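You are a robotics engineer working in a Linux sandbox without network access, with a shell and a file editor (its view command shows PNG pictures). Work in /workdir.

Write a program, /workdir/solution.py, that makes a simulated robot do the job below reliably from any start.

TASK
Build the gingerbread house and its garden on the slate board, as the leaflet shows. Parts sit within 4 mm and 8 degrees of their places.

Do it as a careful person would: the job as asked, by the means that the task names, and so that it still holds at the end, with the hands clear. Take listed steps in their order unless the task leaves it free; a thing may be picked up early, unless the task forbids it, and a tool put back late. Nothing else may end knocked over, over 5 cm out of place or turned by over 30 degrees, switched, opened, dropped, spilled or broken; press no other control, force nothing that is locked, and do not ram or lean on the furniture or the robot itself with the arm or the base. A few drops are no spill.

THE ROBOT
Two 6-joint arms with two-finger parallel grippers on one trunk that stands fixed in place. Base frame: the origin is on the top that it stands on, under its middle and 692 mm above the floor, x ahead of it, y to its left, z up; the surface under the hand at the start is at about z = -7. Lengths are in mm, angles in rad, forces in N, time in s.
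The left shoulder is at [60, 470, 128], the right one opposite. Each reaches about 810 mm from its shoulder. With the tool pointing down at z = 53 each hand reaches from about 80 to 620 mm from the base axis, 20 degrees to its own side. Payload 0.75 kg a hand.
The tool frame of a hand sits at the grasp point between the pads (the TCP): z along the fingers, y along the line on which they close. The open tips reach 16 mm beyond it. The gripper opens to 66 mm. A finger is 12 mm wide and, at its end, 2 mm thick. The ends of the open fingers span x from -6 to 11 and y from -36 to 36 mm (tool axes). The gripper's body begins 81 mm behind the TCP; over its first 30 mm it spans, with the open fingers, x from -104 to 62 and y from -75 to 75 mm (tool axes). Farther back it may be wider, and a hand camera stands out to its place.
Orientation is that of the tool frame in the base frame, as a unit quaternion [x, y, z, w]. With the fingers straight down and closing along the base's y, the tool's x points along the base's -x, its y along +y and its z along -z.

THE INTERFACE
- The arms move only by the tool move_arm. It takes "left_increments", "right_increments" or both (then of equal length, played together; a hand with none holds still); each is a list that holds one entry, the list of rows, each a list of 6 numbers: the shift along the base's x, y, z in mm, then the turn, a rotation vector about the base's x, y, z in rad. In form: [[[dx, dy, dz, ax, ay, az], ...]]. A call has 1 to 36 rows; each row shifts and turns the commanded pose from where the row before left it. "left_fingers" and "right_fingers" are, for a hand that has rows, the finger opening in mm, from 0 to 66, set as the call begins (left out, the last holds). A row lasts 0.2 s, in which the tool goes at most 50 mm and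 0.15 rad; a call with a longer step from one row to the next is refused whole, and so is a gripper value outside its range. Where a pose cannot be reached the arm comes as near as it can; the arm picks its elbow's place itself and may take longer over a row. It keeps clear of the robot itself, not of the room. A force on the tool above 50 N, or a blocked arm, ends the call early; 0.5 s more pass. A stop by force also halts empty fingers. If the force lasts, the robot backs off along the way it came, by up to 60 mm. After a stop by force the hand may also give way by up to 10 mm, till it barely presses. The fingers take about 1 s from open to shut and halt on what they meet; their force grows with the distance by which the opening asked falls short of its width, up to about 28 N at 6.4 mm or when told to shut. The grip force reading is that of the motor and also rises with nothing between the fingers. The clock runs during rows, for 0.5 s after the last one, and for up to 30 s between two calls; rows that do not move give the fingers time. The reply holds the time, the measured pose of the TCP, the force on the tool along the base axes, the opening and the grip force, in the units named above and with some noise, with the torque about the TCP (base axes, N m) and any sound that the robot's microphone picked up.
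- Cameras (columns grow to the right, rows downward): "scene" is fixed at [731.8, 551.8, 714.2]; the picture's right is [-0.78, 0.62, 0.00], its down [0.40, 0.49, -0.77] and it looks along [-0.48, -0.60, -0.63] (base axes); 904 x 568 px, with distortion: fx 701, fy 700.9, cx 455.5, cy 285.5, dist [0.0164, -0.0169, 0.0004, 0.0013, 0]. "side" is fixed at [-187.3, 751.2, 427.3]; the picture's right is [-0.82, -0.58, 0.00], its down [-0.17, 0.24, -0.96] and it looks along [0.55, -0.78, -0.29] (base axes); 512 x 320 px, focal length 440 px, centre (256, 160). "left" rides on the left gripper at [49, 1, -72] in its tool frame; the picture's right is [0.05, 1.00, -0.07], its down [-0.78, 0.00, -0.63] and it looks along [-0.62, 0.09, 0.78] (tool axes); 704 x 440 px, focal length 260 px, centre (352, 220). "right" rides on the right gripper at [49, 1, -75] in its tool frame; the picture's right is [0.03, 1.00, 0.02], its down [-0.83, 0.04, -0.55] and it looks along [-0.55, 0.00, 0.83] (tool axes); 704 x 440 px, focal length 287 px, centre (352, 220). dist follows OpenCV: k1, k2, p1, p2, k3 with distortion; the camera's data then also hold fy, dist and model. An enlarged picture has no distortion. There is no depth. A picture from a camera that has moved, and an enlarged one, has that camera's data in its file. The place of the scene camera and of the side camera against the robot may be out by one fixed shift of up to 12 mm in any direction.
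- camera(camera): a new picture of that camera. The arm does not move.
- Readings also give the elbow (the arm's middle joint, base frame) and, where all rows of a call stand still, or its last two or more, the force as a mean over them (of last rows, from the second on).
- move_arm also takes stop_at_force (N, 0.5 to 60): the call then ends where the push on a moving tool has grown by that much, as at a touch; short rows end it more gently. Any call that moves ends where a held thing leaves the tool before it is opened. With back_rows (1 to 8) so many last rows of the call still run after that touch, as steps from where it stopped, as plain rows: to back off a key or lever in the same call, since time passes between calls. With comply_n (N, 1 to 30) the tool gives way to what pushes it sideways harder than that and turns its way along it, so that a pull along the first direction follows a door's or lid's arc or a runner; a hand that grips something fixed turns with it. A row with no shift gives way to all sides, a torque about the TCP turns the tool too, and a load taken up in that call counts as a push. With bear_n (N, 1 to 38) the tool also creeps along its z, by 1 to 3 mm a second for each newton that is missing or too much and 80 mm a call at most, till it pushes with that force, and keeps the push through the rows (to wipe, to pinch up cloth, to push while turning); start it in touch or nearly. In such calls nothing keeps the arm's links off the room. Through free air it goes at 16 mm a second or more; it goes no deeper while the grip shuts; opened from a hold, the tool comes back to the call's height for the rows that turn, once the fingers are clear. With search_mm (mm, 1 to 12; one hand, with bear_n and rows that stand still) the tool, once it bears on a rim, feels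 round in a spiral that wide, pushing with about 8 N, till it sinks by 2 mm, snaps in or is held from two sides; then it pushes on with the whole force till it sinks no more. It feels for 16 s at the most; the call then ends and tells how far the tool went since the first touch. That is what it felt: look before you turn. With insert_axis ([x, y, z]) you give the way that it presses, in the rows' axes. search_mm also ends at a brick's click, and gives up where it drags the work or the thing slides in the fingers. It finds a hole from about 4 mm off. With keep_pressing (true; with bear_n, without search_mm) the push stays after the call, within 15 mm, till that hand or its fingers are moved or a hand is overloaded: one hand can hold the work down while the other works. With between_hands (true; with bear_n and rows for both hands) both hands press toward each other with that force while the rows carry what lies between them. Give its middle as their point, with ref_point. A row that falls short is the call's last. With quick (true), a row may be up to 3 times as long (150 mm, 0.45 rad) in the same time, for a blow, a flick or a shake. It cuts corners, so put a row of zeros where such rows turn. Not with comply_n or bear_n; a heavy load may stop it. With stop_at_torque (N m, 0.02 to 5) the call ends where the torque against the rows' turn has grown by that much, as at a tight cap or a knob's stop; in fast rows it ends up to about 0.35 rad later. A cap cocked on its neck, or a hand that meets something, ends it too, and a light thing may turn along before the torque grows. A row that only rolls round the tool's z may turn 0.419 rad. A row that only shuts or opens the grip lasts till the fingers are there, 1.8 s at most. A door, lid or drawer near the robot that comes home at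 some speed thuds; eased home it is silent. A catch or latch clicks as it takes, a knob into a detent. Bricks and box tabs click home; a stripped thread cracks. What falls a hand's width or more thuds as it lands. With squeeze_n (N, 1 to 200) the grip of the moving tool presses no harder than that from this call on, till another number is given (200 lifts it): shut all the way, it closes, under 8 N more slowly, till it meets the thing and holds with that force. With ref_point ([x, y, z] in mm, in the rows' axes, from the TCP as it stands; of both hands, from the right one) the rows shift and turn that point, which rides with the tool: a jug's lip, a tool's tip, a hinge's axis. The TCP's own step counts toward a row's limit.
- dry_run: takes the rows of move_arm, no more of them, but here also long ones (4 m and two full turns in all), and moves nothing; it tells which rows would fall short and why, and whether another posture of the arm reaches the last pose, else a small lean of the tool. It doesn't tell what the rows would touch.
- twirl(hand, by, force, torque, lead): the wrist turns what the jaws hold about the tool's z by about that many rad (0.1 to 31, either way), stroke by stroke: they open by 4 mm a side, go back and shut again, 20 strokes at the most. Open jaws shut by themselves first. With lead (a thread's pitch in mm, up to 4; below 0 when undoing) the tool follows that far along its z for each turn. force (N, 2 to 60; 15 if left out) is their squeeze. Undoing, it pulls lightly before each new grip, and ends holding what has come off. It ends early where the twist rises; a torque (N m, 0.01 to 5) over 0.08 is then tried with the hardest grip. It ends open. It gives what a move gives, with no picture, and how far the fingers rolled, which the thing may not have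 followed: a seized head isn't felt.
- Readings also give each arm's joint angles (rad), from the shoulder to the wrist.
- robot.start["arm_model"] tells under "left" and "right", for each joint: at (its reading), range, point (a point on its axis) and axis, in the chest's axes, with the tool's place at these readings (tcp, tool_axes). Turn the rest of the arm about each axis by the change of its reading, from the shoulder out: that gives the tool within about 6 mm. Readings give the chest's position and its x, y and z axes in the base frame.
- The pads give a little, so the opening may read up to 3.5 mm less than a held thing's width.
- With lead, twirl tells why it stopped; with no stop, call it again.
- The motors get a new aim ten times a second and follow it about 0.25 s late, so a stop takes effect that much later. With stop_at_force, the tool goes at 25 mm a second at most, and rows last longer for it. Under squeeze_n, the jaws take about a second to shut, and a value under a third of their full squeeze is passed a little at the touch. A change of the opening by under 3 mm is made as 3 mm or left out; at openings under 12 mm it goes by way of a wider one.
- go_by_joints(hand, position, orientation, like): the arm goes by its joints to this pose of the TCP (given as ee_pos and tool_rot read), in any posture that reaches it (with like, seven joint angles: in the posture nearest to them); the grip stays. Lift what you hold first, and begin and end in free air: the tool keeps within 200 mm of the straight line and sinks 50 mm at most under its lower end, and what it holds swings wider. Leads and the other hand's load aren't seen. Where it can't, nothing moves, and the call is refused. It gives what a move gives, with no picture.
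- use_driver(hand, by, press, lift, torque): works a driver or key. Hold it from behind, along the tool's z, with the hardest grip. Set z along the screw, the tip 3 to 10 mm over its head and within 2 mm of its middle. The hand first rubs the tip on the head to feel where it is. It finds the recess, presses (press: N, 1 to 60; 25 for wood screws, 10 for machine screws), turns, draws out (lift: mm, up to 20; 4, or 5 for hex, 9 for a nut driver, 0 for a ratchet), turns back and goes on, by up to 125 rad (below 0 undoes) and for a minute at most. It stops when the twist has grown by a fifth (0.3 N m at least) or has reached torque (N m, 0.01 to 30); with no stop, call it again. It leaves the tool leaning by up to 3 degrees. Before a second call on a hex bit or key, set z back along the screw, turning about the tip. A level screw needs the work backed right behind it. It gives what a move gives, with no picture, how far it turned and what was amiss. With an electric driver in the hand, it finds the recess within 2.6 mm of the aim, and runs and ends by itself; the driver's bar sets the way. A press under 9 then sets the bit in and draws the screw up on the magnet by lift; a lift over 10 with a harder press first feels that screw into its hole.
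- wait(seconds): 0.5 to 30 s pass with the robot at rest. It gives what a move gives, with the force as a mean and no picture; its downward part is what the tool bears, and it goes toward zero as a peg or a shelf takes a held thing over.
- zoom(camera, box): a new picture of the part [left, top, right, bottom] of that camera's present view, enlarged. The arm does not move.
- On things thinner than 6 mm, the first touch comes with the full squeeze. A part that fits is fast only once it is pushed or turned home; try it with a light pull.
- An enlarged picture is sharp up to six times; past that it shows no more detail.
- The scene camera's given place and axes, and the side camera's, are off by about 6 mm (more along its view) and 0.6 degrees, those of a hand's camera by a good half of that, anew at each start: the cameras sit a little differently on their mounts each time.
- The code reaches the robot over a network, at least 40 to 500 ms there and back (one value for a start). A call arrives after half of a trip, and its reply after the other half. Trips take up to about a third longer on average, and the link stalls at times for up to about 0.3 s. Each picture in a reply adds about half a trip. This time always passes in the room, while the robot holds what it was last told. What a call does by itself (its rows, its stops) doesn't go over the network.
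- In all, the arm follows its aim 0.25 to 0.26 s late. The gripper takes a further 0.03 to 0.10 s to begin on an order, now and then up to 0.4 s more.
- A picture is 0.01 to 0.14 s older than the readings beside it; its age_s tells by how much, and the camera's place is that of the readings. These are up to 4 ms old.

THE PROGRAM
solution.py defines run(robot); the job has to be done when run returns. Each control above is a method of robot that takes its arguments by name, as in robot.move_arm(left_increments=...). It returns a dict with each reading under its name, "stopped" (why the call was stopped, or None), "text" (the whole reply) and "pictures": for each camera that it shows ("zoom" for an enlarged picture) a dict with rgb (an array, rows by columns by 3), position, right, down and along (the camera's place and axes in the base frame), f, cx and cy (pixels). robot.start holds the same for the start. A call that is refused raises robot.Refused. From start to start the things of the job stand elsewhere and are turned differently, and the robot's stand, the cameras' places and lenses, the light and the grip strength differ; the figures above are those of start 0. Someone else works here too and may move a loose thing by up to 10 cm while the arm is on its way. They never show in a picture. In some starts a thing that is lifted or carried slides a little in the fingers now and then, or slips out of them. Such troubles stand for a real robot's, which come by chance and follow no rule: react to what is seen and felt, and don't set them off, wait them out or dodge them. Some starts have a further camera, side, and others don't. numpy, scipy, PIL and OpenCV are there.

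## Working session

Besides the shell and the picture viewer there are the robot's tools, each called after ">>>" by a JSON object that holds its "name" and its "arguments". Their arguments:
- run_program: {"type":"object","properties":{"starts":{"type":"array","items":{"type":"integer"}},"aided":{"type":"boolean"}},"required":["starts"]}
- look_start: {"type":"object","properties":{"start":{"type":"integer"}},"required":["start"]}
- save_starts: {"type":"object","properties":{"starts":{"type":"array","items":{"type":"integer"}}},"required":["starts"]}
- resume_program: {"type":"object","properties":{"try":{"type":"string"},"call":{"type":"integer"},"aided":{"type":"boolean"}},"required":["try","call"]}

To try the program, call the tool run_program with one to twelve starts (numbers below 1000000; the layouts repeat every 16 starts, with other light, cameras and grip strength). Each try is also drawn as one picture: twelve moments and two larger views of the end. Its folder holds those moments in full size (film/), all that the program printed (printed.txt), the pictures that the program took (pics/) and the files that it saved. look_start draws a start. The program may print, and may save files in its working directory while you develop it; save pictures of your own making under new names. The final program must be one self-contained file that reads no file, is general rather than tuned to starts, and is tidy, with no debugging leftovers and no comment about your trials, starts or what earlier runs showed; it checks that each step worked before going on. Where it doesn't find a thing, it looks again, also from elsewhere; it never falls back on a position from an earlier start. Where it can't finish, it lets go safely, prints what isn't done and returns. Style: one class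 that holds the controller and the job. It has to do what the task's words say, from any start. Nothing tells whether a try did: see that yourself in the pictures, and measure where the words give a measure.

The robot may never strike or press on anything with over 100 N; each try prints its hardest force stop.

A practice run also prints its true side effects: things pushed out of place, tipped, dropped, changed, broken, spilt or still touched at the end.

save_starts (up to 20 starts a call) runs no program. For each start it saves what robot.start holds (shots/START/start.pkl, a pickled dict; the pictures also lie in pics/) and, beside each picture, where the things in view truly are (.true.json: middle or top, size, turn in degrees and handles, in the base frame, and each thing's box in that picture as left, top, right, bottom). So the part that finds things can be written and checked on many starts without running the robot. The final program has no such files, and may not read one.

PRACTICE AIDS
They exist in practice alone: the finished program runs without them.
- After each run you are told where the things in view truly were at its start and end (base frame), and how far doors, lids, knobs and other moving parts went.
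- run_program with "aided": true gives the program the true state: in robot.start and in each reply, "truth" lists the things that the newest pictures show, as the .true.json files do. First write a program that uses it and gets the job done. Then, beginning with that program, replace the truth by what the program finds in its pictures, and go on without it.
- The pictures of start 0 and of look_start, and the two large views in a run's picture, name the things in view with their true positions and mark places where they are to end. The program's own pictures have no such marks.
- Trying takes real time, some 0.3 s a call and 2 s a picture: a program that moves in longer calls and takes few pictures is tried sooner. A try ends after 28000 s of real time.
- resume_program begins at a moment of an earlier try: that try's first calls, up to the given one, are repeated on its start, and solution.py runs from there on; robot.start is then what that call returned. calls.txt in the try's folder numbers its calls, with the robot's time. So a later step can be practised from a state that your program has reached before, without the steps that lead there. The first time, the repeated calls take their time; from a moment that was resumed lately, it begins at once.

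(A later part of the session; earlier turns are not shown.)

```bash
cd /workdir && cat src/20_shapes.py dev/dbg.py
```

```text
# --------------------------------------------------------------------------------------------- shapes

TABLE, GINGER, WOOD, CLIP, SLATE, SUGAR = range(6)
THICK, SLAB, CLIP_HEIGHT, RACK_FLOOR, RACK_TOP, CANDY_RADIUS = 6.0, 10.0, 9.0, 14.0, 28.0, 6.0
FIELD_RIM, FIELD_GRAIN = 40, 2  # a prism's distance field reaches this far and has so many cells a mm


def prism(polygon, thick, stuff, frame=np.eye(4), bevel=0.4, spacing=2.0):
    """A polygon in x and z, drawn out along y. Each edge sample holds its place, its direction and the
    normals of the two faces that meet there."""
    polygon = np.array(polygon, float)
    if cv2.contourArea(polygon.astype(np.float32), True) < 0:
        polygon = polygon[::-1]
    vertices = np.insert(polygon, 1, 0, axis=1)
    sides = np.roll(vertices, -1, 0) - vertices
    normals = np.cross(Y, unit(sides))

    def shares(span):
        count = max(1, int(span / spacing))
        return (np.arange(count) + 0.5) / count

    edges = []
    for i, (vertex, side) in enumerate(zip(vertices, sides)):
        edges += [(vertex + side * share + face * thick / 2, unit(side), normals[i], face)
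                  for face in (-Y, Y) for share in shares(length(side))]
        if normals[i - 1] @ unit(side) < -0.1:
            edges += [(vertex + Y * thick * (share - 0.5), Y, normals[i - 1], normals[i]) for share in shares(thick)]
    edges = np.array(edges) @ frame[:3, :3].T
    edges[:, 0] += frame[:3, 3]
    low, high = vertices.min(0) - Y * thick / 2, vertices.max(0) + Y * thick / 2
    field = None
    if len(polygon) != 4:
        xs, zs = (np.arange(low[i] - FIELD_RIM, high[i] + FIELD_RIM, 1 / FIELD_GRAIN) for i in (0, 2))
        contour = polygon.astype(np.float32)
        field = -np.array([[cv2.pointPolygonTest(contour, (x, z), True) for z in zs] for x in xs])
    return Record(edges=edges, low=low, high=high, field=field, back=inverse(frame), stuff=stuff, bevel=bevel)


def block(middle, size, stuff, frame=np.eye(4), **finish):
    x, z = size[0] / 2, size[2] / 2
    return prism([(-x, -z), (x, -z), (x, z), (-x, z)], size[1], stuff, frame @ shift(middle), **finish)


def polygon_distance(solid, points):
    """The signed distance from a prism's polygon, for points in the prism's own frame."""
    beyond = np.maximum(solid.low - points, points - solid.high)[..., ::2]
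    if solid.field is None:
        return length(np.maximum(beyond, 0)) + np.minimum(beyond.max(-1), 0)
    cells = np.rint((points - solid.low + FIELD_RIM)[..., ::2] * FIELD_GRAIN).astype(int)
    cells = np.clip(cells, 0, np.array(solid.field.shape) - 1)
    mapped = solid.field[cells[..., 0], cells[..., 1]]
    return np.sign(mapped) * np.hypot(mapped, length(np.maximum(beyond - FIELD_RIM, 0)))


def shape_distance(shape, points, reach=FIELD_RIM):
    """The signed distance of points from a shape; beyond the reach, that from its box."""
    out = length(np.maximum(np.maximum(shape.low - points, points - shape.high), 0))
    near = out < reach
    if near.any():
        points, best = points[near], np.inf
        for solid in shape.bulk:
            local = carry(solid.back, points)
            flat, across = polygon_distance(solid, local), np.abs(local[:, 1]) - solid.high[1]
            outside = np.hypot(np.maximum(flat, 0), np.maximum(across, 0))
            best = np.minimum(best, outside + np.minimum(np.maximum(flat, across), 0))
        out[near] = best
    return out


def box_span(low, high, start, rays):
    """Which rays meet a box, and at what multiples of themselves they enter and leave it."""
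    rays = rays.T + 1e-12
    a, b = (low - start)[:, None] / rays, (high - start)[:, None] / rays
    enter, leave = np.minimum(a, b).max(0), np.maximum(a, b).min(0)
    met = np.flatnonzero((enter < leave) & (leave > 0))
    return met, enter[met], leave[met]


def shape_hits(shape, start, rays):
    """At what multiple of itself each ray first meets a shape, and the stuff that it meets."""
    first, stuff = np.full(len(rays), np.inf), np.full(len(rays), TABLE)
    near = box_span(shape.low, shape.high, start, rays)[0]
    for solid in shape.solids if len(near) else ():
        origin, local = carry(solid.back, start), rays[near] @ solid.back[:3, :3].T
        met, enter, leave = box_span(solid.low, solid.high, origin, local)
        if len(met) and solid.field is not None:
            at = enter[:, None] + (leave - enter)[:, None] * np.linspace(0, 1, 16)
            inside = polygon_distance(solid, origin + at[..., None] * local[met, None]) < 0
            enter = np.where(inside, at, np.inf).min(1)
        closer = enter < first[near[met]]
        first[near[met][closer]], stuff[near[met][closer]] = enter[closer], solid.stuff
    return first, stuff


def make_shape(solids, bulk=None, **more):
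    """A rigid set of prisms; bulk is a coarser set that is used for clearances."""
    counts = [len(solid.edges) for solid in solids]
    box = np.concatenate([carry(inverse(solid.back), corners(solid.low, solid.high)) for solid in solids])
    return Record(solids=solids, bulk=bulk or solids, low=box.min(0), high=box.max(0),
                  middle=(box.min(0) + box.max(0)) / 2, edges=np.concatenate([solid.edges for solid in solids]),
                  stuff=np.repeat([solid.stuff for solid in solids], counts),
                  bevel=np.repeat([solid.bevel for solid in solids], counts), **more)


def rim_balls(polygon, radius, spacing):
    """Balls (x, y, z, radius) along a polygon in x and z."""
    points = np.concatenate([np.linspace(a, b, int(length(b - a) / spacing) + 1, endpoint=False)
                             for a, b in zip(polygon, np.roll(polygon, -1, 0))])
    return np.insert(points, (1, 2), (0, radius), axis=1)


def biscuit(half, holds, pinches=()):
    """A biscuit from the right half of its outline. Holds are the spots (x, z) fit for the pads on its faces;
    pinches are the lines (x, z, slant in degrees, length) across which it can be taken by its edges."""
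    polygon = np.array(half + [(-x, z) for x, z in half[::-1] if x > 0], float)
    hull = polygon[ConvexHull(polygon).vertices]
    return make_shape([prism(polygon, THICK, GINGER)], holds=holds + [(-x, z) for x, z in holds if x > 0],
                      pinches=[*pinches] + [(-x, z, -slant, width) for x, z, slant, width in pinches if x > 0],
                      rim=rim_balls(hull - THICK / 2 * unit(hull - hull.mean(0)), THICK / 2, 13))


def slot(x, mouth, end):
    """The outline of a chamfered slot, from its left lip to its right one."""
    lip = mouth + 2.2 * np.sign(end - mouth)
    return [(x - 5.5, mouth), (x - 3.9, lip), (x - 3.9, end), (x + 3.9, end), (x + 3.9, lip), (x + 5.5, mouth)]


def rack_shape(width, pitch, contents, gap=7.6):
    slots = (np.arange(len(contents)) - (len(contents) - 1) / 2) * pitch
    end = slots[-1] + 14
    solids = [block((0, 0, RACK_FLOOR / 2), (width, 2 * end, RACK_FLOOR), WOOD, spacing=5, bevel=1.0)]
    for y0, y1 in zip(np.r_[-end, slots + gap / 2], np.r_[slots - gap / 2, end]):
        solids.append(block((0, (y0 + y1) / 2, (RACK_FLOOR + RACK_TOP) / 2), (width, y1 - y0, RACK_TOP - RACK_FLOOR),
                            WOOD, spacing=5, bevel=1.0))
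    return make_shape(solids, [block((0, 0, RACK_TOP / 2), (width, 2 * end, RACK_TOP), WOOD, spacing=50)],
                      slots=slots, contents=contents)


def standing(x, y, quarter=0):
    return shift((x, y, SLAB)) @ turn(2, quarter * np.pi / 2)


def sloping(side):
    return standing(0, 40, side) @ shift(135 * Z) @ turn(0, -np.pi / 4) @ shift((0, -3.8, -88.6))


# The leaflet's steps: each part's kind, its place on the board, and how high above that place its foot
# meets a clip or a slot on the way down.
LEAFLET = [
    [("toadstool", standing(-42, -62), (9,))] + [("fence", standing(x, -108), (9,)) for x in (-68, 68)],
    [("lower tree half", standing(x, -52), (9,)) for x in (-110, 110)],
    [("upper tree half", standing(x, -52, 1), (84, 42)) for x in (-110, 110)],
    [("side wall", standing(x, 40, 1), (9,)) for x in (-48, 48)],
    [("gable", standing(0, y), (80, 40)) for y in (-12, 92)],
    [("roof panel", sloping(side), ()) for side in (-1, 1)],
    [("candy stick", standing(0, 40, 1) @ shift(136.2 * Z), ())],
]
# Poses against their places at which parts may be let go where the fingers have no room to follow them home.
RELEASES = {"upper tree half": shift(np.outer((0, 9, 15, 18), Z)),
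            "roof panel": shift(Z) @ turn(0, np.radians([1, 5, 8, 11, 14])),
            "candy stick": shift(np.outer((1, 2.5, 4, 5.5), Z)),
            "table": shift(np.outer((0, 3, 7, 12), Z))}
# The middles of the leaflet's prints, on its card.
PRINTS = [(x, 0, z) for x in (-153, -51, 51, 153) for z in (122, 214)] + [(-102, 0, 45), (102, 0, 45)]
CLIPPED = {"toadstool": 14.4, "fence": 40.4, "lower tree half": 28.4, "side wall": 70.4}  # middle to clip's end


def board_shape():
    slab = block((0, 0, SLAB / 2), (300, 250, SLAB), SLATE, spacing=6, bevel=1.5)
    solids, bulk, clips = [slab], [slab], []
    for (kind, place, _), half_turn in itertools.product(itertools.chain(*LEAFLET), (0, np.pi)):
        if kind in CLIPPED:
            frame = place @ turn(2, half_turn) @ shift((CLIPPED[kind], 0, CLIP_HEIGHT / 2))
            bars = [((2.9, 0, 0), (5.8, 19.9))] + [((-2.75, y, 0), (16.9, 6.6)) for y in (-6.75, 6.75)]
            solids += [block(at, size + (CLIP_HEIGHT,), CLIP, frame, spacing=4, bevel=2.5) for at, size in bars]
            bulk.append(block((-2.75, 0, 0), (16.9, 20, CLIP_HEIGHT), CLIP, frame, spacing=50))
            clips.append(carry(frame, (-2, 0, 1.5)))
    return make_shape(solids, bulk, clips=np.array(clips))


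def leaflet_shape(lean, size):
    depth, height = 300 * size * np.sin(lean), 300 * size * np.cos(lean)
    profile = [(-4, 0), (150 * size, 0), (depth - 4, height)]
    return make_shape([prism(profile, 424 * size, TABLE, turn(2, np.pi / 2), spacing=12)])


def kit_shapes():
    tree = [(28, 0), (28, 11), (15, 35), (23, 35), (11, 60), (18, 60), (9, 84)]
    cap = [(21 * np.cos(a), 26 + 21 * np.sin(a)) for a in np.arange(4) * np.pi / 8] + [(0, 47)]
    ring = [(CANDY_RADIUS * np.cos(a), CANDY_RADIUS * (1 + np.sin(a))) for a in np.arange(16) * np.pi / 8]
    candy = prism(ring, 130, SUGAR, turn(2, np.pi / 2), bevel=0)
    tiers = [(0, 5.5, 90, 56), (0, 35, 90, 46), (0, 60, 90, 36)]
    return {
        "fence": biscuit([(40, 0), (40, 32), (33, 40), (26, 32), (26, 26), (18, 26), (18, 32), (11, 40), (4, 32),
                          (4, 26)], [(11, 26.5), (32, 26.5)], [(11, 20, 0, 40), (33, 20, 0, 40), (33, 32.5, 90, 14)]),
        "toadstool": biscuit([(14, 0), (14, 11), (10, 11), (7, 26)] + cap, [(0, 35), (11, 35)],
                             [(0, 26.5, 90, 42), (0, 5.5, 90, 28), (0, 23.5, 0, 47)]),
        "lower tree half": biscuit(tree + slot(0, 84, 42)[:2:-1], [(9.5, 66), (11, 43), (16, 12), (23, 5)],
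                                   tiers + [(11, 60, 90, 14)]),
        "upper tree half": biscuit(slot(0, 0, 42)[3:] + tree, [(0, 79), (12, 67), (16, 42), (16, 12), (23, 5)],
                                   tiers + [(16, 6.5, 90, 24)]),
        "side wall": biscuit([(70, 0), (70, 80)] + slot(52, 80, 40)[::-1],
                             [(0, 59), (0, 64), (34, 62), (63, 66), (58, 30)], [(63, 47, 90, 14), (63, 70, 90, 14)]),
        "gable": biscuit(slot(48, 0, 40) + [(65, 0), (65, 60), (77.8, 72.8), (70.7, 79.9), (62.9, 72.1), (0, 135)],
                         [(0, 112), (20, 94), (44, 70), (53, 52)],
                         [(58.5, 12, 90, 13), (58.5, 32, 90, 13), (72.5, 74.6, -45, 10)]),
        "roof panel": biscuit([(70, 0), (70, 88)], [(0, 71), (0, 80), (30, 80), (58, 77), (64.5, 62), (60, 44)]),
        "candy stick": make_shape([candy], holds=[(x, 9.5) for x in (0, 15, 30, 50)], pinches=[],
                                  rim=np.array([(x, 0, CANDY_RADIUS, CANDY_RADIUS) for x in range(-60, 61, 10)])),
        "board": board_shape(),
        "leaflet": leaflet_shape(0.4, 1),
        "stick rest": make_shape([block((0, 0, 11), (90, 28, 22), TABLE, spacing=5)]),
        "wide rack": rack_shape(150, 43, 2 * ["side wall", "roof panel", "gable"]),
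        "narrow rack": rack_shape(100, 40, ["toadstool"] + 2 * ["fence", "lower tree half", "upper tree half"]),
    }


"""logging wrapper for practice runs"""
import os,sys,time,pickle,traceback,copy,gzip; sys.path[:0]=['/workdir/dev','/workdir/tmp']
from off import *
def gs(b,g):
    p=carry(g,PAD)/b.scale; return '%d,%d/%d%s'%(round(p[0]),round(p[2]),round(np.degrees(np.arctan2(-g[0,2],-g[2,2]))),'' if g[1,1]>0 else 'f')
def sd(v): return np.r_[v[:3],np.degrees(v[3:])]
def ix(x,xs): return next((i for i,y in enumerate(xs) if y is x),None)
def allthings(b): return b.parts+b.racks+[b.board,b.leaflet,b.rest,b.trial]
def enc(b,x):
    if isinstance(x,Record):
        for tag,xs in (('arm',b.arms),('thing',allthings(b)),('place',b.places)):
            if ix(x,xs) is not None: return ('@',tag,ix(x,xs))
        return ('@','rec',{k:enc(b,v) for k,v in vars(x).items()})
    return list(x) if isinstance(x,dict) else x
def dec(b,x):
    if isinstance(x,tuple) and len(x)==3 and isinstance(x[0],str) and x[0]=='@':
        return Record(**{k:dec(b,v) for k,v in x[2].items()}) if x[1]=='rec' else dict(arm=b.arms,thing=allthings(b),place=b.places)[x[1]][x[2]]
    return x
class Spy:
    def __init__(s,r): s.r=r; s.start=r.start; s.Refused=r.Refused; s.n=0; s.last=r.start; s.truth=[]
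    def __getattr__(s,k):
        def f(**a):
            s.n+=1; out=getattr(s.r,k)(**a)
            if 't' in out: s.last=out
            if k=='zoom': s.truth+=[t for t in out.get('truth',[]) if t not in s.truth]
            return out
        return f
def event(name):
    def f(s,*a,**k):
        top=s.depth==0; s.depth+=1
        if top: e=dict(n=s.robot.n,name=name,args=[enc(s,x) for x in a if not isinstance(x,list) or name=='look'],kw={j:enc(s,x) for j,x in k.items()},arms=[(m.q,m.gap) for m in s.arms]); s.shots={}; s.robot.truth=[]
        try: return getattr(Builder,name)(s,*a,**k)
        finally:
            s.depth-=1
            if top:
                if name=='look': e.update(shots=s.shots,truth=s.robot.truth,poses={ix(t,allthings(s)):s.model(t) for t in s.things})
                pickle.dump(e,s.ev); s.ev.flush()
    return f
class Logged(Builder):
    depth=1; shots={}
    for k in('look','note_held','note_placed','loosen','forget','remove','put','find_board','find_rack','find_again','read_rack','find_candy','find_leaflet','find_camera','fuse_each'): vars()[k]=event(k)
class Dev(Logged):
    def __init__(s,robot):
        s.f=open('log.txt','w'); s.ev=open('events.pkl','wb'); s.moves=[]; s.t0=time.time(); super().__init__(Spy(robot)); s.depth=0
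    def say(s,*a): print('%4d %5.0f %4.0f'%(s.robot.n,s.robot.last['t'],time.process_time()),*a,file=s.f,flush=True)
    def __getstate__(s):
        d={k:v for k,v in s.__dict__.items() if k not in('f','ev','robot','moves','quiet')}
        if s.rooms:
            if getattr(s,'saved',None) is not s.rooms: s.saved=s.rooms; s.roomfile=os.path.abspath('rooms%d.npy'%s.robot.n); np.save(s.roomfile,s.rooms)
            d.update(saved=None,rooms=s.roomfile,room=ix(s.room,s.rooms))
        return d
    def dump(s,tag,extra=None): pickle.dump((s,extra),gzip.open('st_%04d_%s.gz'%(s.robot.n,tag),'wb',1))
    def rows_for(s,arm,way):
        arm.dbg=dict(q0=arm.q,goal=way[-1],effort0=arm.effort,lead=arm.lead.copy()); return super().rows_for(arm,way)
    def play(s,moves,*t,**o):
        try: super().play(moves,*t,**o)
        except RuntimeError: s.say('HALT',s.robot.last['text'][:300].split('\nt:')[0]); raise
        finally:
            who=sys._getframe(1).f_code.co_name
            if s.robot.last.get('sound'): s.say('SOUND',s.robot.last['sound'])
            for a in s.arms:
                now=(a.held,a.gap,s.robot.last.get(a.name+'_grip_force',0)); was=getattr(a,'was',now); a.was=now
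                if a.held and was[0] is a.held and (abs(was[1]-now[1])>.35 or abs(was[2]-now[2])>2.5): s.say('GRIP',a.held.kind,who,was[1:],now[1:],'z %.0f'%(s.pose(a.held)[2,3]-s.table))
            for a,rows in moves:
                s.moves.append(dict(getattr(a,'dbg',{}),n=s.robot.n,who=who,arm=a.name,q=a.q,cmd=solve_joints(inverse(a.shoulder)@a.command),effort=a.effort,touch=t,rows=len(rows),F=s.robot.last[a.name+'_ft_force'],held=a.held and a.held.kind,opts=o))
                if who!='steer': s.say(' ',who,a.name,len(rows),'gap',a.gap,*(['q',np.array2string(a.q,precision=2)] if len(rows)>1 else []))
    def steer(s,arm,tool,*a,**k):
        d=step_between(s.tool(arm),tool); r=super().steer(arm,tool,*a,**k)
        s.say('   ',sys._getframe(1).f_code.co_name,arm.name[0],d[:3],'left',sd(r),'P %.1f'%s.pressure(arm)); return r
    def snap(s,*a,**k):
        p=super().snap(*a,**k)
        if p: p.n=s.shots[a[0]]=s.robot.n
        return p
    def fuse(s,pics,things):
        before={id(t):s.middle(t) for t in things}; tr=super().fuse(pics,things)
        if s.quiet is not None: s.quiet.append((pics,things))
        elif sys._getframe(1).f_code.co_name!='fuse_each': s.report(pics,things,before)
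        return tr
    def report(s,pics,things,before):
        s.say('    fuse',' '.join(p.camera.name[:2]+'%d'%(100*getattr(p,'matched',0)) for p in pics),'|',' '.join('%s%s:%d/%.2f/%.1f'%(t.kind[:2],'*' if t.arm else '',t.shown,t.matched,length(s.middle(t)-before[id(t)])) for t in sorted(things,key=lambda t:not t.arm) if t.shown))
        for p in pics: cv2.imwrite('v%04d%s.jpg'%(p.n,p.camera.name[0]),draw(s,p,things,k=1056/p.size[0]),[1,80])
    def read_rack(s,rack,parts,pics):
        r=super().read_rack(rack,parts,pics); s.say('read_rack',rack.kind,int(r),[p.kind[:2] for p in sorted(parts,key=lambda p:p.seat[1,3])]); return r
    def carry_out(s,p):
        G=s.grips(p.part.shape).poses
        if os.path.exists('/workdir/dev/SMOKE') and len(s.open_places())<14: raise KeyError('smoke ok')
        s.say('PLAN',p.part.kind,'->',p.place.kind[:5],'%.1f'%p.cost,'room',ix(s.room,s.rooms),*[a.name[0]+gs(s,G[g])+'E%.0f'%np.degrees(np.arccos(abs(G[g][1,2])))*int(abs(G[g][1,1])<.5) +'S%.0f'%np.degrees(sl)*int(sl!=0) for a,g,sl in p.chain],'end %.0f %.0f'%(p.end[2,3],np.degrees(np.arccos(p.end[2,2])))); s.dump('plan')
        super().carry_out(p)
        s.say('DONE',p.part.kind,sd(step_between(np.eye(4),inverse(s.site(p.place))@s.pose(p.part))),'misfit %.2f'%s.misfit(p.part,s.site(p.place)))
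    def overview(s):
        P=super().overview(); s.dump('overview',[(p.camera.name,p.n,[(q,g) for _,q,g in p.stands]) for p in P]); return P
    def inspect(s,p,pl):
        s.say('INSPECT',p.kind,pl.kind,s.knows(p) and '%.2f'%s.misfit(p,s.site(pl))); r=super().inspect(p,pl); s.say('INSPECTED',r,p.place and sd(step_between(np.eye(4),inverse(s.site(p.place))@s.pose(p))),p.astray); return r
    def find_fallen(s,p,P,*xy):
        p.spot=xy
        s.dump('fallen',(ix(p,s.parts),[(x.camera.name,x.n,[(q,g) for _,q,g in x.stands]) for x in P])); r=super().find_fallen(p,P,*xy); s.say('FALLEN',p.kind,r,s.middle(p)-s.table*Z,'tilt %.0f'%np.degrees(np.arccos(s.pose(p)[2,2]))); return r
    def find_leaflet(s,P):
        import sol
        f=sol.leaflet_shape
        def g(lean,size): s.leaflet.fit=np.array([0,0,0,0,lean,size*s.scale]); return f(lean,size)
        sol.leaflet_shape=g
        try: super().find_leaflet(P)
        finally: sol.leaflet_shape=f
    def survey(s):
        super().survey(); s.say('SURVEY leaflet',s.knows(s.leaflet) and s.leaflet.fit[4:]*(57.3,100),'rest',s.knows(s.rest),'candy',s.knows(s.candy) and s.middle(s.candy),{k:c.sound for k,c in s.cameras.items() if not c.arm})
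    def look(s,*a):
        seats=[(t,t.seat,s.pose(t)) for t in s.things]; s.quiet=[]; P=super().look(*a); pics,things=s.quiet[-1]; s.quiet=None
        for t,seat,pose in seats:
            if t.seat is not seat: s.say('JUMP',t.kind,'*'*bool(t.arm),sd(step_between(np.eye(4),inverse(pose@shift(t.pivot))@s.pose(t)@shift(t.pivot))))
        for p in pics: p.pose=s.lens_pose(p.camera,p.q)
        s.report(pics,things,{id(t):carry(pose,t.shape.middle*s.scale) for t,_,pose in seats}); return P
    quiet=None
def run(robot,cls=Dev,most=7):
    import sol
    b=cls(robot); count=[0]
    def told(text):
        b.say('TOLD',text); print(b.robot.n,text.replace('Trouble: ','')[:60])
        if text.startswith('Trouble'):
            b.dump('trouble'); count[0]+=1
            if count[0]>=most: raise KeyError('too many troubles')
    sol.print=told
    try: b.build(); b.finish()
    except Exception as e: b.say(traceback.format_exc()); print(repr(e)[:100])
    finally:
        pickle.dump(b.moves,open('moves.pkl','wb')); b.dump('end'); print('real %.0f cpu %.0f open %d'%(time.time()-b.t0,time.process_time(),len(b.open_places())))
def load(f):
    b,x=pickle.load(gzip.open(f)); b.__class__=Builder; b.extra=x
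    if isinstance(b.rooms,str): b.rooms=list(np.load(b.rooms)); b.room=b.rooms[b.room]
    return b
def state(run,n):
    return load([x for x in sorted(glob.glob(f'/workdir/runs/{run}/st_*.gz')) if int(x.split('st_')[-1][:4])<=n][-1])
def moves(run): return pickle.load(open(f'/workdir/runs/{run}/moves.pkl','rb'))
def events(run):
    f=open(f'/workdir/runs/{run}/events.pkl','rb')
    try:
        while 1: yield pickle.load(f)
    except EOFError: pass
def zoomfiles(run):
    z=[int(l.split()[0]) for l in open(f'/workdir/runs/{run}/calls.txt') if l.split()[-1]=='zoom']
    return dict(zip(z,sorted(glob.glob(f'/workdir/runs/{run}/pics/*zoom.png'),key=lambda f:int(os.path.basename(f).split('_')[0]))))
def resurvey(run,n=0):
    """state right after an overview (the first at or after call n), ready for b.survey()"""
    f=[x for x in sorted(glob.glob(f'/workdir/runs/{run}/st_*overview.gz')) if int(x.split('st_')[-1][:4])>=n][0]
    b=load(f); Zf=zoomfiles(run); P=[]
    for name,k,st in b.extra:
        for a,(a.q,a.gap) in zip(b.arms,st): pass
        P.append(b.develop(b.cameras[name],u.load(Zf[k])))
    more=iter([j for j in Zf if j>k]); b.snap=lambda name,*a: b.develop(b.cameras[name],u.load(Zf[next(more)]))
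    b.overview=lambda:list(P); b.study_rack=lambda r:None; return b,P
def runs(args): return [os.path.basename(r) for a in args for r in sorted(glob.glob(f'/workdir/runs/{a}*'))]
def fresh(b):
    """gives a loaded state the shapes of the present source"""
    new=kit_shapes()
    for t in allthings(b):
        if t is not b.leaflet: t.shape=new[t.kind]
        t.missed=getattr(t,"missed",False)
    b.shapes=new; b.reviewed=getattr(b,"reviewed",False); return b
def resumed(robot):
    """the state that was dumped at the call from which this run is resumed"""
    t=robot.start['t']; q=np.abs(np.delete(robot.start['left_joint angles'],2))
    for r in sorted(glob.glob('/workdir/runs/0*/log.txt'))[::-1]:
        for n in {int(l.split()[0]) for l in open(r) if l[:4].strip().isdigit() and ('PLAN' in l or 'TOLD' in l) and abs(float(l.split()[1])-t)<15}:
            b=state(r.split('/')[-2],n)
            if np.abs(np.abs(b.arms[0].q)-q).max()<.004:
                fresh(b); b.__class__=Dev; b.robot=Spy(robot); b.f=open('log.txt','w'); b.ev=open('events.pkl','wb'); b.moves=[]; b.t0=time.time(); b.depth=0
                b.say('RESUMED',r,n); return b
```

```bash
cd /workdir && sed -n 40,62p src/90_job.py; cat src/10_math.py | sed -n 1,140p; sh tmp/lg.sh 033_start175 640 720 'PLAN|TOLD|FALLEN|INSPECT|SURVEY|HALT'
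```

```text
        if giver:
            self.withdraw(giver, part)
        else:
            self.steer(arm, shift(6 * Z) @ self.tool(arm), True)
            self.steer(arm, lifted)
        if holder:
            self.loosen(holder.index, 3 * NUDGED)
        if arm.gap < EMPTY:
            raise RuntimeError("the %s did not come along" % part.kind)

    def note_held(self, arm, part, grip, play):
        """The fingers have squared the part up between them, and left it as it was in their plane."""
        grips = self.grips(part.shape)
        pads, spot = self.tool(arm) @ shift(PAD), grips.poses[grip] @ shift(PAD)
        slip = step_between(np.eye(4), inverse(pads) @ self.pose(part) @ spot)
        pose = pads @ twist(slip * (1, 0, 1, 0, 1, 0)) @ inverse(spot)
        self.put(part, pose, FALLEN if grips.edgewise[grip] else play, arm=arm, pivot=(inverse(pose) @ pads)[:3, 3])

    def note_placed(self, part, place):
        self.put(part, self.site(place), place.play, on=place.on)
        part.place, part.astray = place, False

    def miss(self, arm, tool):
"""Builds the gingerbread house and its garden on the slate board.

One Kalman filter holds the size of the kit, the errors of both arms and of the cameras, and the pose
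of every thing. It is fed by matching the things' outlines to the pictures. Grips and paths are planned
against that model, and every part is guided into its place by sight and checked there.

Lengths are in mm and angles in rad. Poses are 4 x 4 matrices. Shapes are given at the kit's nominal
size; a biscuit's x runs along its foot, its y through its thickness and its z upwards.
"""
import itertools
from types import SimpleNamespace as Record

import cv2
import numpy as np
from scipy import ndimage
from scipy.optimize import linear_sum_assignment
from scipy.sparse.csgraph import dijkstra
from scipy.spatial import ConvexHull
from scipy.spatial.distance import cdist
from scipy.spatial.transform import Rotation

# ---------------------------------------------------------------------------------------------- poses

X, Y, Z = np.eye(3)


def length(v):
    return np.linalg.norm(v, axis=-1)


def unit(v):
    return v / np.maximum(length(v), 1e-12)[..., None]


def dot(a, b):
    return (a * b).sum(-1)


def shift(v):
    """The pose, or stack of poses, that shifts by v."""
    v = np.asarray(v, float)
    pose = np.tile(np.eye(4), v.shape[:-1] + (1, 1))
    pose[..., :3, 3] = v
    return pose


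def turn(axis, angle):
    """The pose, or stack of poses, that turns about the axis numbered 0, 1 or 2."""
    pose = np.tile(np.eye(4), np.shape(angle) + (1, 1))
    i, j = (axis + 1) % 3, (axis + 2) % 3
    pose[..., i, i] = pose[..., j, j] = np.cos(angle)
    pose[..., j, i] = np.sin(angle)
    pose[..., i, j] = -pose[..., j, i]
    return pose


def twist(v):
    """The pose, or stack of poses, of a shift and a rotation vector."""
    v = np.array(v, float)
    pose = shift(v[..., :3])
    pose[..., :3, :3] = Rotation.from_rotvec(v[..., 3:]).as_matrix()
    return pose


def step_between(a, b):
    """The shift and the rotation vector, in the outer axes, that lead from pose a to pose b."""
    rotation = Rotation.from_matrix(b[..., :3, :3] @ np.swapaxes(a[..., :3, :3], -1, -2))
    return np.concatenate([b[..., :3, 3] - a[..., :3, 3], rotation.as_rotvec()], -1)


def blend(a, b, shares):
    """Poses on the straight way from pose a to pose b."""
    return shift(a[:3, 3]) @ twist(np.outer(shares, step_between(a, b))) @ shift(-a[:3, 3]) @ a


def inverse(pose):
    return np.linalg.inv(pose)


def carry(pose, points):
    """Points moved by a pose, or by each of a stack of poses."""
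    points = np.asarray(points, float)
    if points.ndim == 1:
        return pose[..., :3, :3] @ points + pose[..., :3, 3]
    return points @ np.swapaxes(pose[..., :3, :3], -1, -2) + pose[..., None, :3, 3]


def adjoint(pose):
    """Maps a small twist in the pose's own frame to the same motion in the base frame."""
    axes = pose[:3, :3]
    out = np.zeros((6, 6))
    out[:3, :3] = out[3:, 3:] = axes
    out[:3, 3:] = np.cross(pose[:3, 3], axes.T).T
    return out


def among(thing, things):
    return any(thing is other for other in things)


def corners(low, high):
    return np.array(list(itertools.product(*zip(low, high))), float)


# ---------------------------------------------------------------------------------------------- robot

SHOULDER = np.array([60.0, 470.0, 128.1])
UPPER_ARM, FOREARM, HAND = np.array([60.0, 0.0, 300.0]), 300.0, 199.8
JOINT_AXES = (2, 1, 1, 2, 1, 2)
JOINT_LOW = np.array([-2.6, -0.65, 0.36, -2.6, 0.25, -3.0])
JOINT_HIGH = np.array([2.6, 1.17, 2.85, 2.6, 2.14, 3.0])
PAD = np.array([4.2, 0.0, 9.0])  # the middle of the pads in the tool frame
TIP = np.array([4.2, 0.0, 16.5])  # and that of the fingertips
FINGER = np.array([[16.5, -1, 9.5, 0, 2], [-20, -13, 20, 2.5, 19], [-45, -22, 35, 4.3, 27],
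                   [-72, -18, 28, 5, 28]])  # sections: z, from x, to x, from y, to y
LINK_BOXES = [(0, (-75, -75, -135), (75, 75, -45)), (0, (-45, -55, -45), (45, 55, 35)),
              (1, (-22, -35, 0), (22, 35, 300)), (1, (-22, -50, 275), (85, 50, 325)),
              (2, (-25, -38, -25), (25, 38, 320)), (4, (-38, -36, -15), (38, 36, 68)),
              (5, (-38, -20, -132), (20, 20, -97)), (5, (-16, -77, -98), (24, 77, -72)),
              (5, (-110, -23, -137), (-38, 23, -95)), (5, (24, -11, -94), (63, 11, -70))]
LINK_BALLS = np.array([(0, 0, 0, -90, 88), (0, 0, 0, 0, 63), (2, 0, 0, 0, 61)]
                      + [(1, 0, 0, z, 45) for z in (90, 160, 230, 295)]
                      + [(2, 0, 0, z, 43) for z in (60, 110, 160, 210, 255, 300)]
                      + [(5, 4, y, -85, 27) for y in range(-63, 64, 21)]
                      + [(5, 52, 0, -82, 17), (5, 35, 0, -84, 13), (5, -85, 0, -116, 37), (5, -50, 0, -120, 27),
                         (5, -8, 0, -115, 39), (5, 0, 0, -155, 47)], float)  # link, x, y, z, radius
FIRST_MOVING, FIRST_FOREARM, FIRST_HAND = 2, 7, 13  # among those balls
MAST_FOOT, MAST_AXIS, MAST_RADIUS = np.array([10, 0, -7]), unit(np.array([-0.266, 0, 1])), 22  # between the arms
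JOINT_REACH = np.array([450, 450, 350, 170, 220, 110])  # about how far a rad of each joint moves the hand
STIFFNESS = np.array([100, 105, 135, 27, 50, 20])  # of the joints, in N m a rad
SLACK = np.array([[2.2, 2, 1, 2.5, 3, 1.2], [0, 24, 8, 2, 5, 0]]) * 1e-3  # their lag from friction: bare, and by load
SAG = np.array([0, 33, 3, 13, 16, 0]) * 1e-3  # how far they sink below their command, by load
TARE = np.array([0, 0.83, 0.2, 0, 0, 0])  # what their torques read with neither friction nor touch, by load


def link_frames(q):
    """The six links' poses in the shoulder's frame, the tool last; q may be a stack."""
    q = np.asarray(q, float)
    frames = [turn(2, q[..., 0])]
    frames.append(frames[-1] @ turn(1, q[..., 1]))
664 INSPECT roof panel slot False
688 INSPECTED False [-0. -0. -0. -0. -0. -0.] False
698 FALLEN roof panel True [394.5 325.4 32.3] tilt 90
698 SURVEY leaflet [28.6 96.7] rest True candy [249.8 -453.8 -4.7] {'scene': np.True_, 'side': np.True_}
698 TOLD Trouble: no roof panel can be got at
```

>>> {"name": "resume_program", "arguments": {"try": "033_start175", "call": 698, "aided": true}}

```text
start 175: the program crashed; ended at 795 s after 0 calls; force stops 0; side effects: none; picture: runs/035_start175/film.png
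truly, at the start (base frame, mm): slate board middle [318.0, 66.0, 0.0], turned -6.0 degrees; gingerbread side wall middle [403.0, 369.0, 46.0], turned 106.0 degrees; gingerbread side wall middle [445.0, 381.0, 46.0], turned 106.0 degrees; gingerbread gable middle [488.0, 393.0, 74.0], turned 106.0 degrees; gingerbread gable middle [530.0, 405.0, 74.0], turned 106.0 degrees; gingerbread lower tree half middle [379.0, -215.0, 48.0], turned -84.0 degrees; gingerbread lower tree half middle [339.0, -220.0, 48.0], turned -84.0 degrees; gingerbread upper tree half middle [298.0, -224.0, 48.0], turned -84.0 degrees; gingerbread upper tree half middle [257.0, -229.0, 48.0], turned -84.0 degrees; gingerbread fence middle [135.0, -243.0, 25.0], turned 96.0 degrees; gingerbread fence middle [176.0, -238.0, 25.0], turned 96.0 degrees; gingerbread toadstool middle [217.0, -233.0, 29.0], turned 97.0 degrees; gingerbread roof panel middle [318.0, 345.0, 50.0], turned 106.0 degrees; gingerbread roof panel middle [361.0, 357.0, 50.0], turned 106.0 degrees; candy stick middle [250.0, -454.0, -3.0], turned 31.0 degrees; narrow biscuit rack middle [257.0, -229.0, 5.0], turned -84.0 degrees
truly, at the end (base frame, mm): slate board middle [318.0, 66.0, 0.0], turned -6.0 degrees; gingerbread side wall middle [371.0, 102.0, 42.0], turned -96.0 degrees; gingerbread side wall middle [274.0, 113.0, 42.0], turned 84.0 degrees; gingerbread gable middle [328.0, 160.0, 70.0], turned 174.0 degrees; gingerbread gable middle [317.0, 55.0, 70.0], turned 174.0 degrees; gingerbread lower tree half middle [201.0, 25.0, 44.0], turned 174.0 degrees; gingerbread lower tree half middle [425.0, 2.0, 44.0], turned 174.0 degrees; gingerbread upper tree half middle [425.0, 3.0, 44.0], turned -96.0 degrees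; gingerbread upper tree half middle [201.0, 26.0, 44.0], turned -96.0 degrees; gingerbread fence middle [376.0, -50.0, 21.0], turned 174.0 degrees; gingerbread fence middle [238.0, -36.0, 21.0], turned 174.0 degrees; gingerbread toadstool middle [270.0, 8.0, 25.0], turned 174.0 degrees; gingerbread roof panel middle [393.0, 327.0, 23.0], turned 94.0 degrees; gingerbread roof panel middle [357.0, 103.0, 109.0], turned 84.0 degrees; candy stick middle [250.0, -454.0, -3.0], turned 31.0 degrees; wide biscuit rack middle [423.0, 375.0, 5.0], turned -74.0 degrees
Traceback (most recent call last):
  File "/workdir/dev/dbg.py", line 122, in run
    try: b.build(); b.finish()
         ^^^^^^^
AttributeError: 'NoneType' object has no attribute 'build'

During handling of the above exception, another exception occurred:

Traceback (most recent call last):
  File "/workdir/dev/dbg.py", line 123, in run
    except Exception as e: b.say(traceback.format_exc()); print(repr(e)[:100])
                           ^^^^^
AttributeError: 'NoneType' object has no attribute 'say'

During handling of the above exception, another exception occurred:

Traceback (most recent call last):
  File "solution.py", line 3, in run
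    def run(robot): dbg.run(robot,cls=dbg.resumed)
                    ~~~~~~~^^^^^^^^^^^^^^^^^^^^^^^
  File "/workdir/dev/dbg.py", line 125, in run
    pickle.dump(b.moves,open('moves.pkl','wb')); b.dump('end'); print('real %.0f cpu %.0f open %d'%(time.time()-b.t0,time.process_time(),len(b.open_places())))
                ^^^^^^^
AttributeError: 'NoneType' object has no attribute 'moves'
```

```bash
cd /workdir && grep -E '^ ?69[0-9] ' runs/033_start175/log.txt | cut -c1-150; ls runs/033_start175/st_* | tail -12; sed -n 695,702p runs/033_start175/calls.txt; sed -n 140,230p src/10_math.py; sed -n 1,60p src/40_state.py
```

```text
 690   786   87     fuse le75 | bo:5/1.00/0.0 wi:474/0.75/0.0
 691   788   87   travel left 9 gap 66.0 q [-0.86  0.09  1.81  0.37  1.57  1.48]
 692   788   87     fuse le60 | bo:53/1.00/0.0 wi:187/0.49/0.0
 693   791   87   travel left 7 gap 66.0 q [-0.37  0.25  1.56 -0.04  1.73  2.08]
 694   791   87     fuse le71 | bo:77/0.99/0.0 wi:218/0.62/0.0
 695   794   87   travel left 10 gap 66.0 q [ 0.01  0.13  1.81 -0.37  1.62  1.44]
 698   794   88     fuse sc85 le79 si78 | bo:264/0.97/0.3 wi:760/0.75/0.1
 698   794  102     fuse le89 le98 le95 sc95 le99 si94 | ro:1101/0.96/0.3
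 698   794  102 FALLEN roof panel True [394.5 325.4  32.3] tilt 90
 698   794  111 SURVEY leaflet [28.6 96.7] rest True candy [ 249.8 -453.8   -4.7] {'scene': np.True_, 'side': np.True_}
 698   794  114 TOLD Trouble: no roof panel can be got at
 699   825  114   travel left 13 gap 66.0 q [-0.87  0.01  1.3   0.05  1.79 -0.84]
runs/033_start175/st_0824_fallen.gz
runs/033_start175/st_0824_trouble.gz
runs/033_start175/st_0852_overview.gz
runs/033_start175/st_0887_fallen.gz
runs/033_start175/st_0887_trouble.gz
runs/033_start175/st_0915_overview.gz
runs/033_start175/st_0950_fallen.gz
runs/033_start175/st_0950_trouble.gz
runs/033_start175/st_0978_overview.gz
runs/033_start175/st_1013_end.gz
runs/033_start175/st_1013_fallen.gz
runs/033_start175/st_1013_trouble.gz
695 794.0 s move_arm
696 794.2 s zoom
697 794.4 s zoom
698 794.7 s zoom
699 824.9 s move_arm
700 830.6 s move_arm
701 830.7 s zoom
702 831.0 s zoom
    frames.append(frames[-1] @ turn(1, q[..., 1]))
    frames.append(frames[-1] @ shift(UPPER_ARM) @ turn(1, q[..., 2]))
    frames.append(frames[-1] @ shift(FOREARM * Z) @ turn(2, q[..., 3]))
    frames.append(frames[-1] @ turn(1, q[..., 4]))
    frames.append(frames[-1] @ turn(2, q[..., 5]) @ shift(HAND * Z))
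    return np.stack(frames, -3)


def solve_joints(tool):
    """Joint angles for a tool pose, or a stack of them, in the shoulder's frame."""
    wrist = tool[..., :3, 3] - HAND * tool[..., :3, 2]
    upper, crook = length(UPPER_ARM), np.arctan2(UPPER_ARM[0], UPPER_ARM[2])
    bend = np.arccos(np.clip((dot(wrist, wrist) - upper ** 2 - FOREARM ** 2) / (2 * upper * FOREARM), -1, 1))
    waist = np.arctan2(wrist[..., 1], wrist[..., 0])
    shoulder = (np.arctan2(length(wrist[..., :2]), wrist[..., 2]) - crook
                - np.arctan2(FOREARM * np.sin(bend), upper + FOREARM * np.cos(bend)))
    hand = turn(1, -shoulder - bend - crook) @ turn(2, -waist) @ tool
    return np.stack([waist, shoulder, bend + crook, np.arctan2(hand[..., 1, 2], hand[..., 0, 2]),
                     np.arccos(np.clip(hand[..., 2, 2], -1, 1)), np.arctan2(hand[..., 2, 1], -hand[..., 2, 0])], -1)


def joint_room(q):
    """How far the joints are from their nearest limit, or the gripper's housing from the forearm."""
    housing = JOINT_HIGH[4] - 0.36 * np.clip((np.abs(q[..., 5]) - 1.8) / 0.7, 0, 1) - q[..., 4]
    return np.minimum(np.minimum(q - JOINT_LOW, JOINT_HIGH - q).min(-1), housing)


def joint_loads(q):
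    """The share of its greatest gravity torque that each joint bears."""
    frames = link_frames(q)
    weight = carry(frames[..., 5, :, :], (-12, 0, -110))
    return np.stack([-np.cross(frames[..., i, :3, axis], weight - frames[..., i, :3, 3])[..., 2] / reach
                     for i, (axis, reach) in enumerate(zip(JOINT_AXES, (600, 600, 350, 90, 90, 90)))], -1)


def joint_slack(q):
    return SLACK[0] + SLACK[1] * np.abs(joint_loads(q))


def ball_centres(links):
    """Where the balls that fill an arm are, for a stack of its links' poses."""
    frames = links[:, LINK_BALLS[:, 0].astype(int)]
    return (frames[..., :3, :3] @ LINK_BALLS[:, 1:4, None])[..., 0] + frames[..., :3, 3]


def mast_distance(points):
    return length(np.cross(points - MAST_FOOT, MAST_AXIS)) - MAST_RADIUS


def hull_planes(points):
    return np.unique(ConvexHull(points).equations.round(6), axis=0)


def slanted(slant):
    """The tool's turn about the width of its pads."""
    return shift(PAD) @ turn(0, slant) @ shift(-PAD)


def finger_solids(side):
    """The bounding planes of the two convex pieces of a shut finger."""
    sections = [[(x, side * y, z) for x in (x0, x1) for y in (y0, y1)] for z, x0, x1, y0, y1 in FINGER]
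    return [hull_planes(np.concatenate(sections[:2])), hull_planes(np.concatenate(sections[1:]))]


def finger_balls(gap):
    """Balls (x, y, z, radius) that fill both fingers at this opening, in the tool frame."""
    balls = []
    for z in (15.3, 12.5, 9, 4, -2, -10, -20, -33, -47, -62):
        x0, x1, y0, y1 = (np.interp(-z, -FINGER[:, 0], column) for column in FINGER.T[1:])
        radius = (y1 - y0) / 2
        for x, side in itertools.product(np.linspace(x0 + 0.8 * radius, x1 - 0.8 * radius, 2 + (z > 0)), (-1, 1)):
            balls.append((x, side * (gap + y0 + y1) / 2, z, radius))
    return np.array(balls)


LINK_SOLIDS = [(link, hull_planes(corners(low, high))) for link, low, high in LINK_BOXES]
FINGER_SOLIDS = [(side, planes) for side in (-1, 1) for planes in finger_solids(side)]


def crosses(planes, start, ends, margin):
    """Whether the lines from start to the ends run into a convex solid that is grown by the margin."""
    outside = planes[:, :3] @ start + planes[:, 3] - margin
    rate = planes[:, :3] @ (ends - start).T + 1e-12
    at = -outside[:, None] / rate
    enter, leave = np.where(rate < 0, at, -np.inf).max(0), np.where(rate > 0, at, np.inf).min(0)
    return (enter < leave) & (enter > 0) & (enter < 1)


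# ---------------------------------------------------------------------------------------- the builder

# How a thing may sit, as shifts along and turns about its own axes: the standard deviations of its pose, and how
# far it is searched for when it seems to have been displaced.
ON_TABLE = np.array([(2, 2, 0.2, 0.001, 0.001, 0.016), (40, 40, 0, 0, 0, 0.25)])
IN_SLOT = np.array([(1.5, 0.4, 0.2, 0.015, 0.003, 0.006), (25, 1, 1, 0.13, 0.02, 0.02)])
IN_HAND = np.array([(2, 0.6, 2, 0.005, 0.035, 0.005), (14, 0, 14, 0, 0.3, 0)])
IN_PLACE = np.array([(0.8, 0.5, 0.6, 0.015, 0.006, 0.01), (8, 5, 9, 0.17, 0.1, 0.08)])
LYING = np.array([(3, 3, 0.2, 0, 0.002, 0.04), (20, 20, 0, 0, 0, 0.2)])
PROPPED = np.array([(3, 3, 2, 0, 0.04, 0.04), (15, 12, 7, 0, 0.18, 0.15)])
FALLEN = np.array([(2, 2, 2, 0.04, 0.04, 0.04), (12, 8, 12, 0.2, 0.2, 0.15)])
SLIPPED = np.array([(3, 0.6, 3, 0.008, 0.06, 0.008), (20, 0, 20, 0, 0.9, 0)])
NUDGED = np.array([0.7, 0.7, 0, 0, 0, 0.004])
# How a fallen biscuit may have tilted about its foot and spun in its own plane, in degrees.
TUMBLES = [(tilt, 0) for tilt in (-105, -90, -55, -30, 0, 30, 55, 90, 105)] + [(-35, 90), (0, 90), (35, 90)]
SLANTS = np.radians([0, -25, 25, -40, 40])  # of the tool against the faces of a part that lies flat
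SCOOP_OPENING, SCOOP_LIFT = 18.0, 120.0  # how much wider the fingers open, and higher they lift, for a rad of slant
ROOM_CELL, TALLEST = 8.0, 260.0  # the cells of the map of other things, and how tall those may be
BERTH = 16.0  # the clearance that is kept on long ways
OPENING, STANDOFF = 18.0, 42.0  # the fingers' opening round a part, and from how far they come to it
SQUEEZE, TOUCH = 14.0, 4.0  # the grip on a part, and the downward force that counts as a touch
TOLERATED = 0.85  # the share of the allowed misfit beyond which a part is seated afresh
WIDE, EMPTY = 66.0, 2.5  # the fingers' opening for looking, and the one under which they hold nothing
PATIENCE = 24  # how many troubles are put up with; one that calls for a new survey counts three times
JOINT_NOISE = np.array([0.7, 0.7, 0.7, 1.0, 1.0, 1.0]) * 1e-3
CAMERA_ERRORS = np.array([6, 6, 9, 0.012, 0.012, 0.012])
ARM_ERRORS = np.r_[[0.045] * 6,  # the joints' zeros
                   0, 0.012, 0.008, 0.005, 0.005, 0,  # their give under the arm's weight
                   4, 4, 4, 0.008, 0.008, 0,  # the place of the shoulder
                   3.5, 3.5, 3.5, 0.006, 0.006, 0.006,  # the seat of the hand's camera
                   JOINT_NOISE]  # what the joints' readings miss just now
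# The left hand's stations for looking over the table: x, y, z, and its heading, lean and roll in degrees.
STATIONS = [(300, 200, 310, 0, 0, 0), (190, 220, 320, 100, 28, 0), (280, 240, 320, 55, 25, 10),
            (370, 380, 330, 0, -28, 0), (290, 150, 330, -5, -28, 0), (190, 210, 310, -10, 8, -12),
            (310, 210, 310, -90, 12, 0), (330, 210, 320, -150, 25, -15), (310, 330, 320, -185, 38, 0)]


class Builder:
    """The controller and the job."""

    def __init__(self, robot):
        self.robot = robot
        self.random = np.random.default_rng(0)
        self.shapes = kit_shapes()
        self.state, self.covariance = np.array([1.0, -6.0]), np.diag([0.04, 8.0]) ** 2
        self.cameras = {}
        self.arms = [self.make_arm("left", 1), self.make_arm("right", -1)]
        for name, data in robot.start["pictures"].items():
            arm = next((arm for arm in self.arms if arm.name == name), None)
            self.cameras[name] = Record(
                name=name, arm=arm, f=data["f"], centre=np.array([data["cx"], data["cy"]]),
                size=np.array(data["rgb"].shape[1::-1]),
                mount=(inverse(self.as_read(arm, arm.q)) if arm else np.eye(4)) @ camera_pose(data),
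                index=arm.index[18:24] if arm else self.add_states(CAMERA_ERRORS), sound=bool(arm))
        self.things = []  # those whose places are known
        self.room, self.rooms, self.surveyed, self.reviewed = None, [], False, False
        self.board, self.candy, self.leaflet, self.rest, self.trial = map(
            self.add_thing, ("board", "candy stick", "leaflet", "stick rest", "fence"))
        self.racks = [self.add_thing("wide rack"), self.add_thing("narrow rack")]
        for rack in self.racks:
```

>>> {"name": "resume_program", "arguments": {"try": "033_start175", "call": 695, "aided": true}}

```text
start 175: the program ran to its end; ended at 1231 s after 252 calls; force stops 0; side effects: none; picture: runs/036_start175/film.png
truly, at the start (base frame, mm): slate board middle [318.0, 66.0, 0.0], turned -6.0 degrees; gingerbread side wall middle [403.0, 369.0, 46.0], turned 106.0 degrees; gingerbread side wall middle [445.0, 381.0, 46.0], turned 106.0 degrees; gingerbread gable middle [488.0, 393.0, 74.0], turned 106.0 degrees; gingerbread gable middle [530.0, 405.0, 74.0], turned 106.0 degrees; gingerbread lower tree half middle [379.0, -215.0, 48.0], turned -84.0 degrees; gingerbread lower tree half middle [339.0, -220.0, 48.0], turned -84.0 degrees; gingerbread upper tree half middle [298.0, -224.0, 48.0], turned -84.0 degrees; gingerbread upper tree half middle [257.0, -229.0, 48.0], turned -84.0 degrees; gingerbread fence middle [135.0, -243.0, 25.0], turned 96.0 degrees; gingerbread fence middle [176.0, -238.0, 25.0], turned 96.0 degrees; gingerbread toadstool middle [217.0, -233.0, 29.0], turned 97.0 degrees; gingerbread roof panel middle [318.0, 345.0, 50.0], turned 106.0 degrees; gingerbread roof panel middle [361.0, 357.0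, 50.0], turned 106.0 degrees; candy stick middle [250.0, -454.0, -3.0], turned 31.0 degrees; narrow biscuit rack middle [257.0, -229.0, 5.0], turned -84.0 degrees
truly, at the end (base frame, mm): slate board middle [318.0, 66.0, 0.0], turned -6.0 degrees; gingerbread side wall middle [371.0, 102.0, 42.0], turned -96.0 degrees; gingerbread side wall middle [273.0, 113.0, 42.0], turned 84.0 degrees; gingerbread gable middle [328.0, 160.0, 70.0], turned 174.0 degrees; gingerbread gable middle [317.0, 55.0, 70.0], turned 174.0 degrees; gingerbread lower tree half middle [201.0, 25.0, 44.0], turned 174.0 degrees; gingerbread lower tree half middle [425.0, 2.0, 44.0], turned 174.0 degrees; gingerbread upper tree half middle [425.0, 3.0, 44.0], turned -96.0 degrees; gingerbread upper tree half middle [201.0, 26.0, 44.0], turned -96.0 degrees; gingerbread fence middle [376.0, -50.0, 21.0], turned 174.0 degrees; gingerbread fence middle [238.0, -36.0, 21.0], turned 174.0 degrees; gingerbread toadstool middle [270.0, 8.0, 25.0], turned 174.0 degrees; gingerbread roof panel middle [288.0, 110.0, 109.0], turned -96.0 degrees; gingerbread roof panel middle [357.0, 103.0, 109.0], turned 84.0 degrees; candy stick middle [225.0, -544.0, -3.0], turned 40.0 degrees; coconut milk tin middle [359.0, -556.0, 45.0], turned 128.0 degrees
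78 no roof panel could be got at
165 the candy stick has been moved
222 the fingers missed the candy stick
243 an arm was stopped: out of reach
249 no clear way for the right arm
249 no clear way for the right arm
252 no clear way for the right arm
KeyError('too many troubles')
real 459 cpu 125 open 1
```

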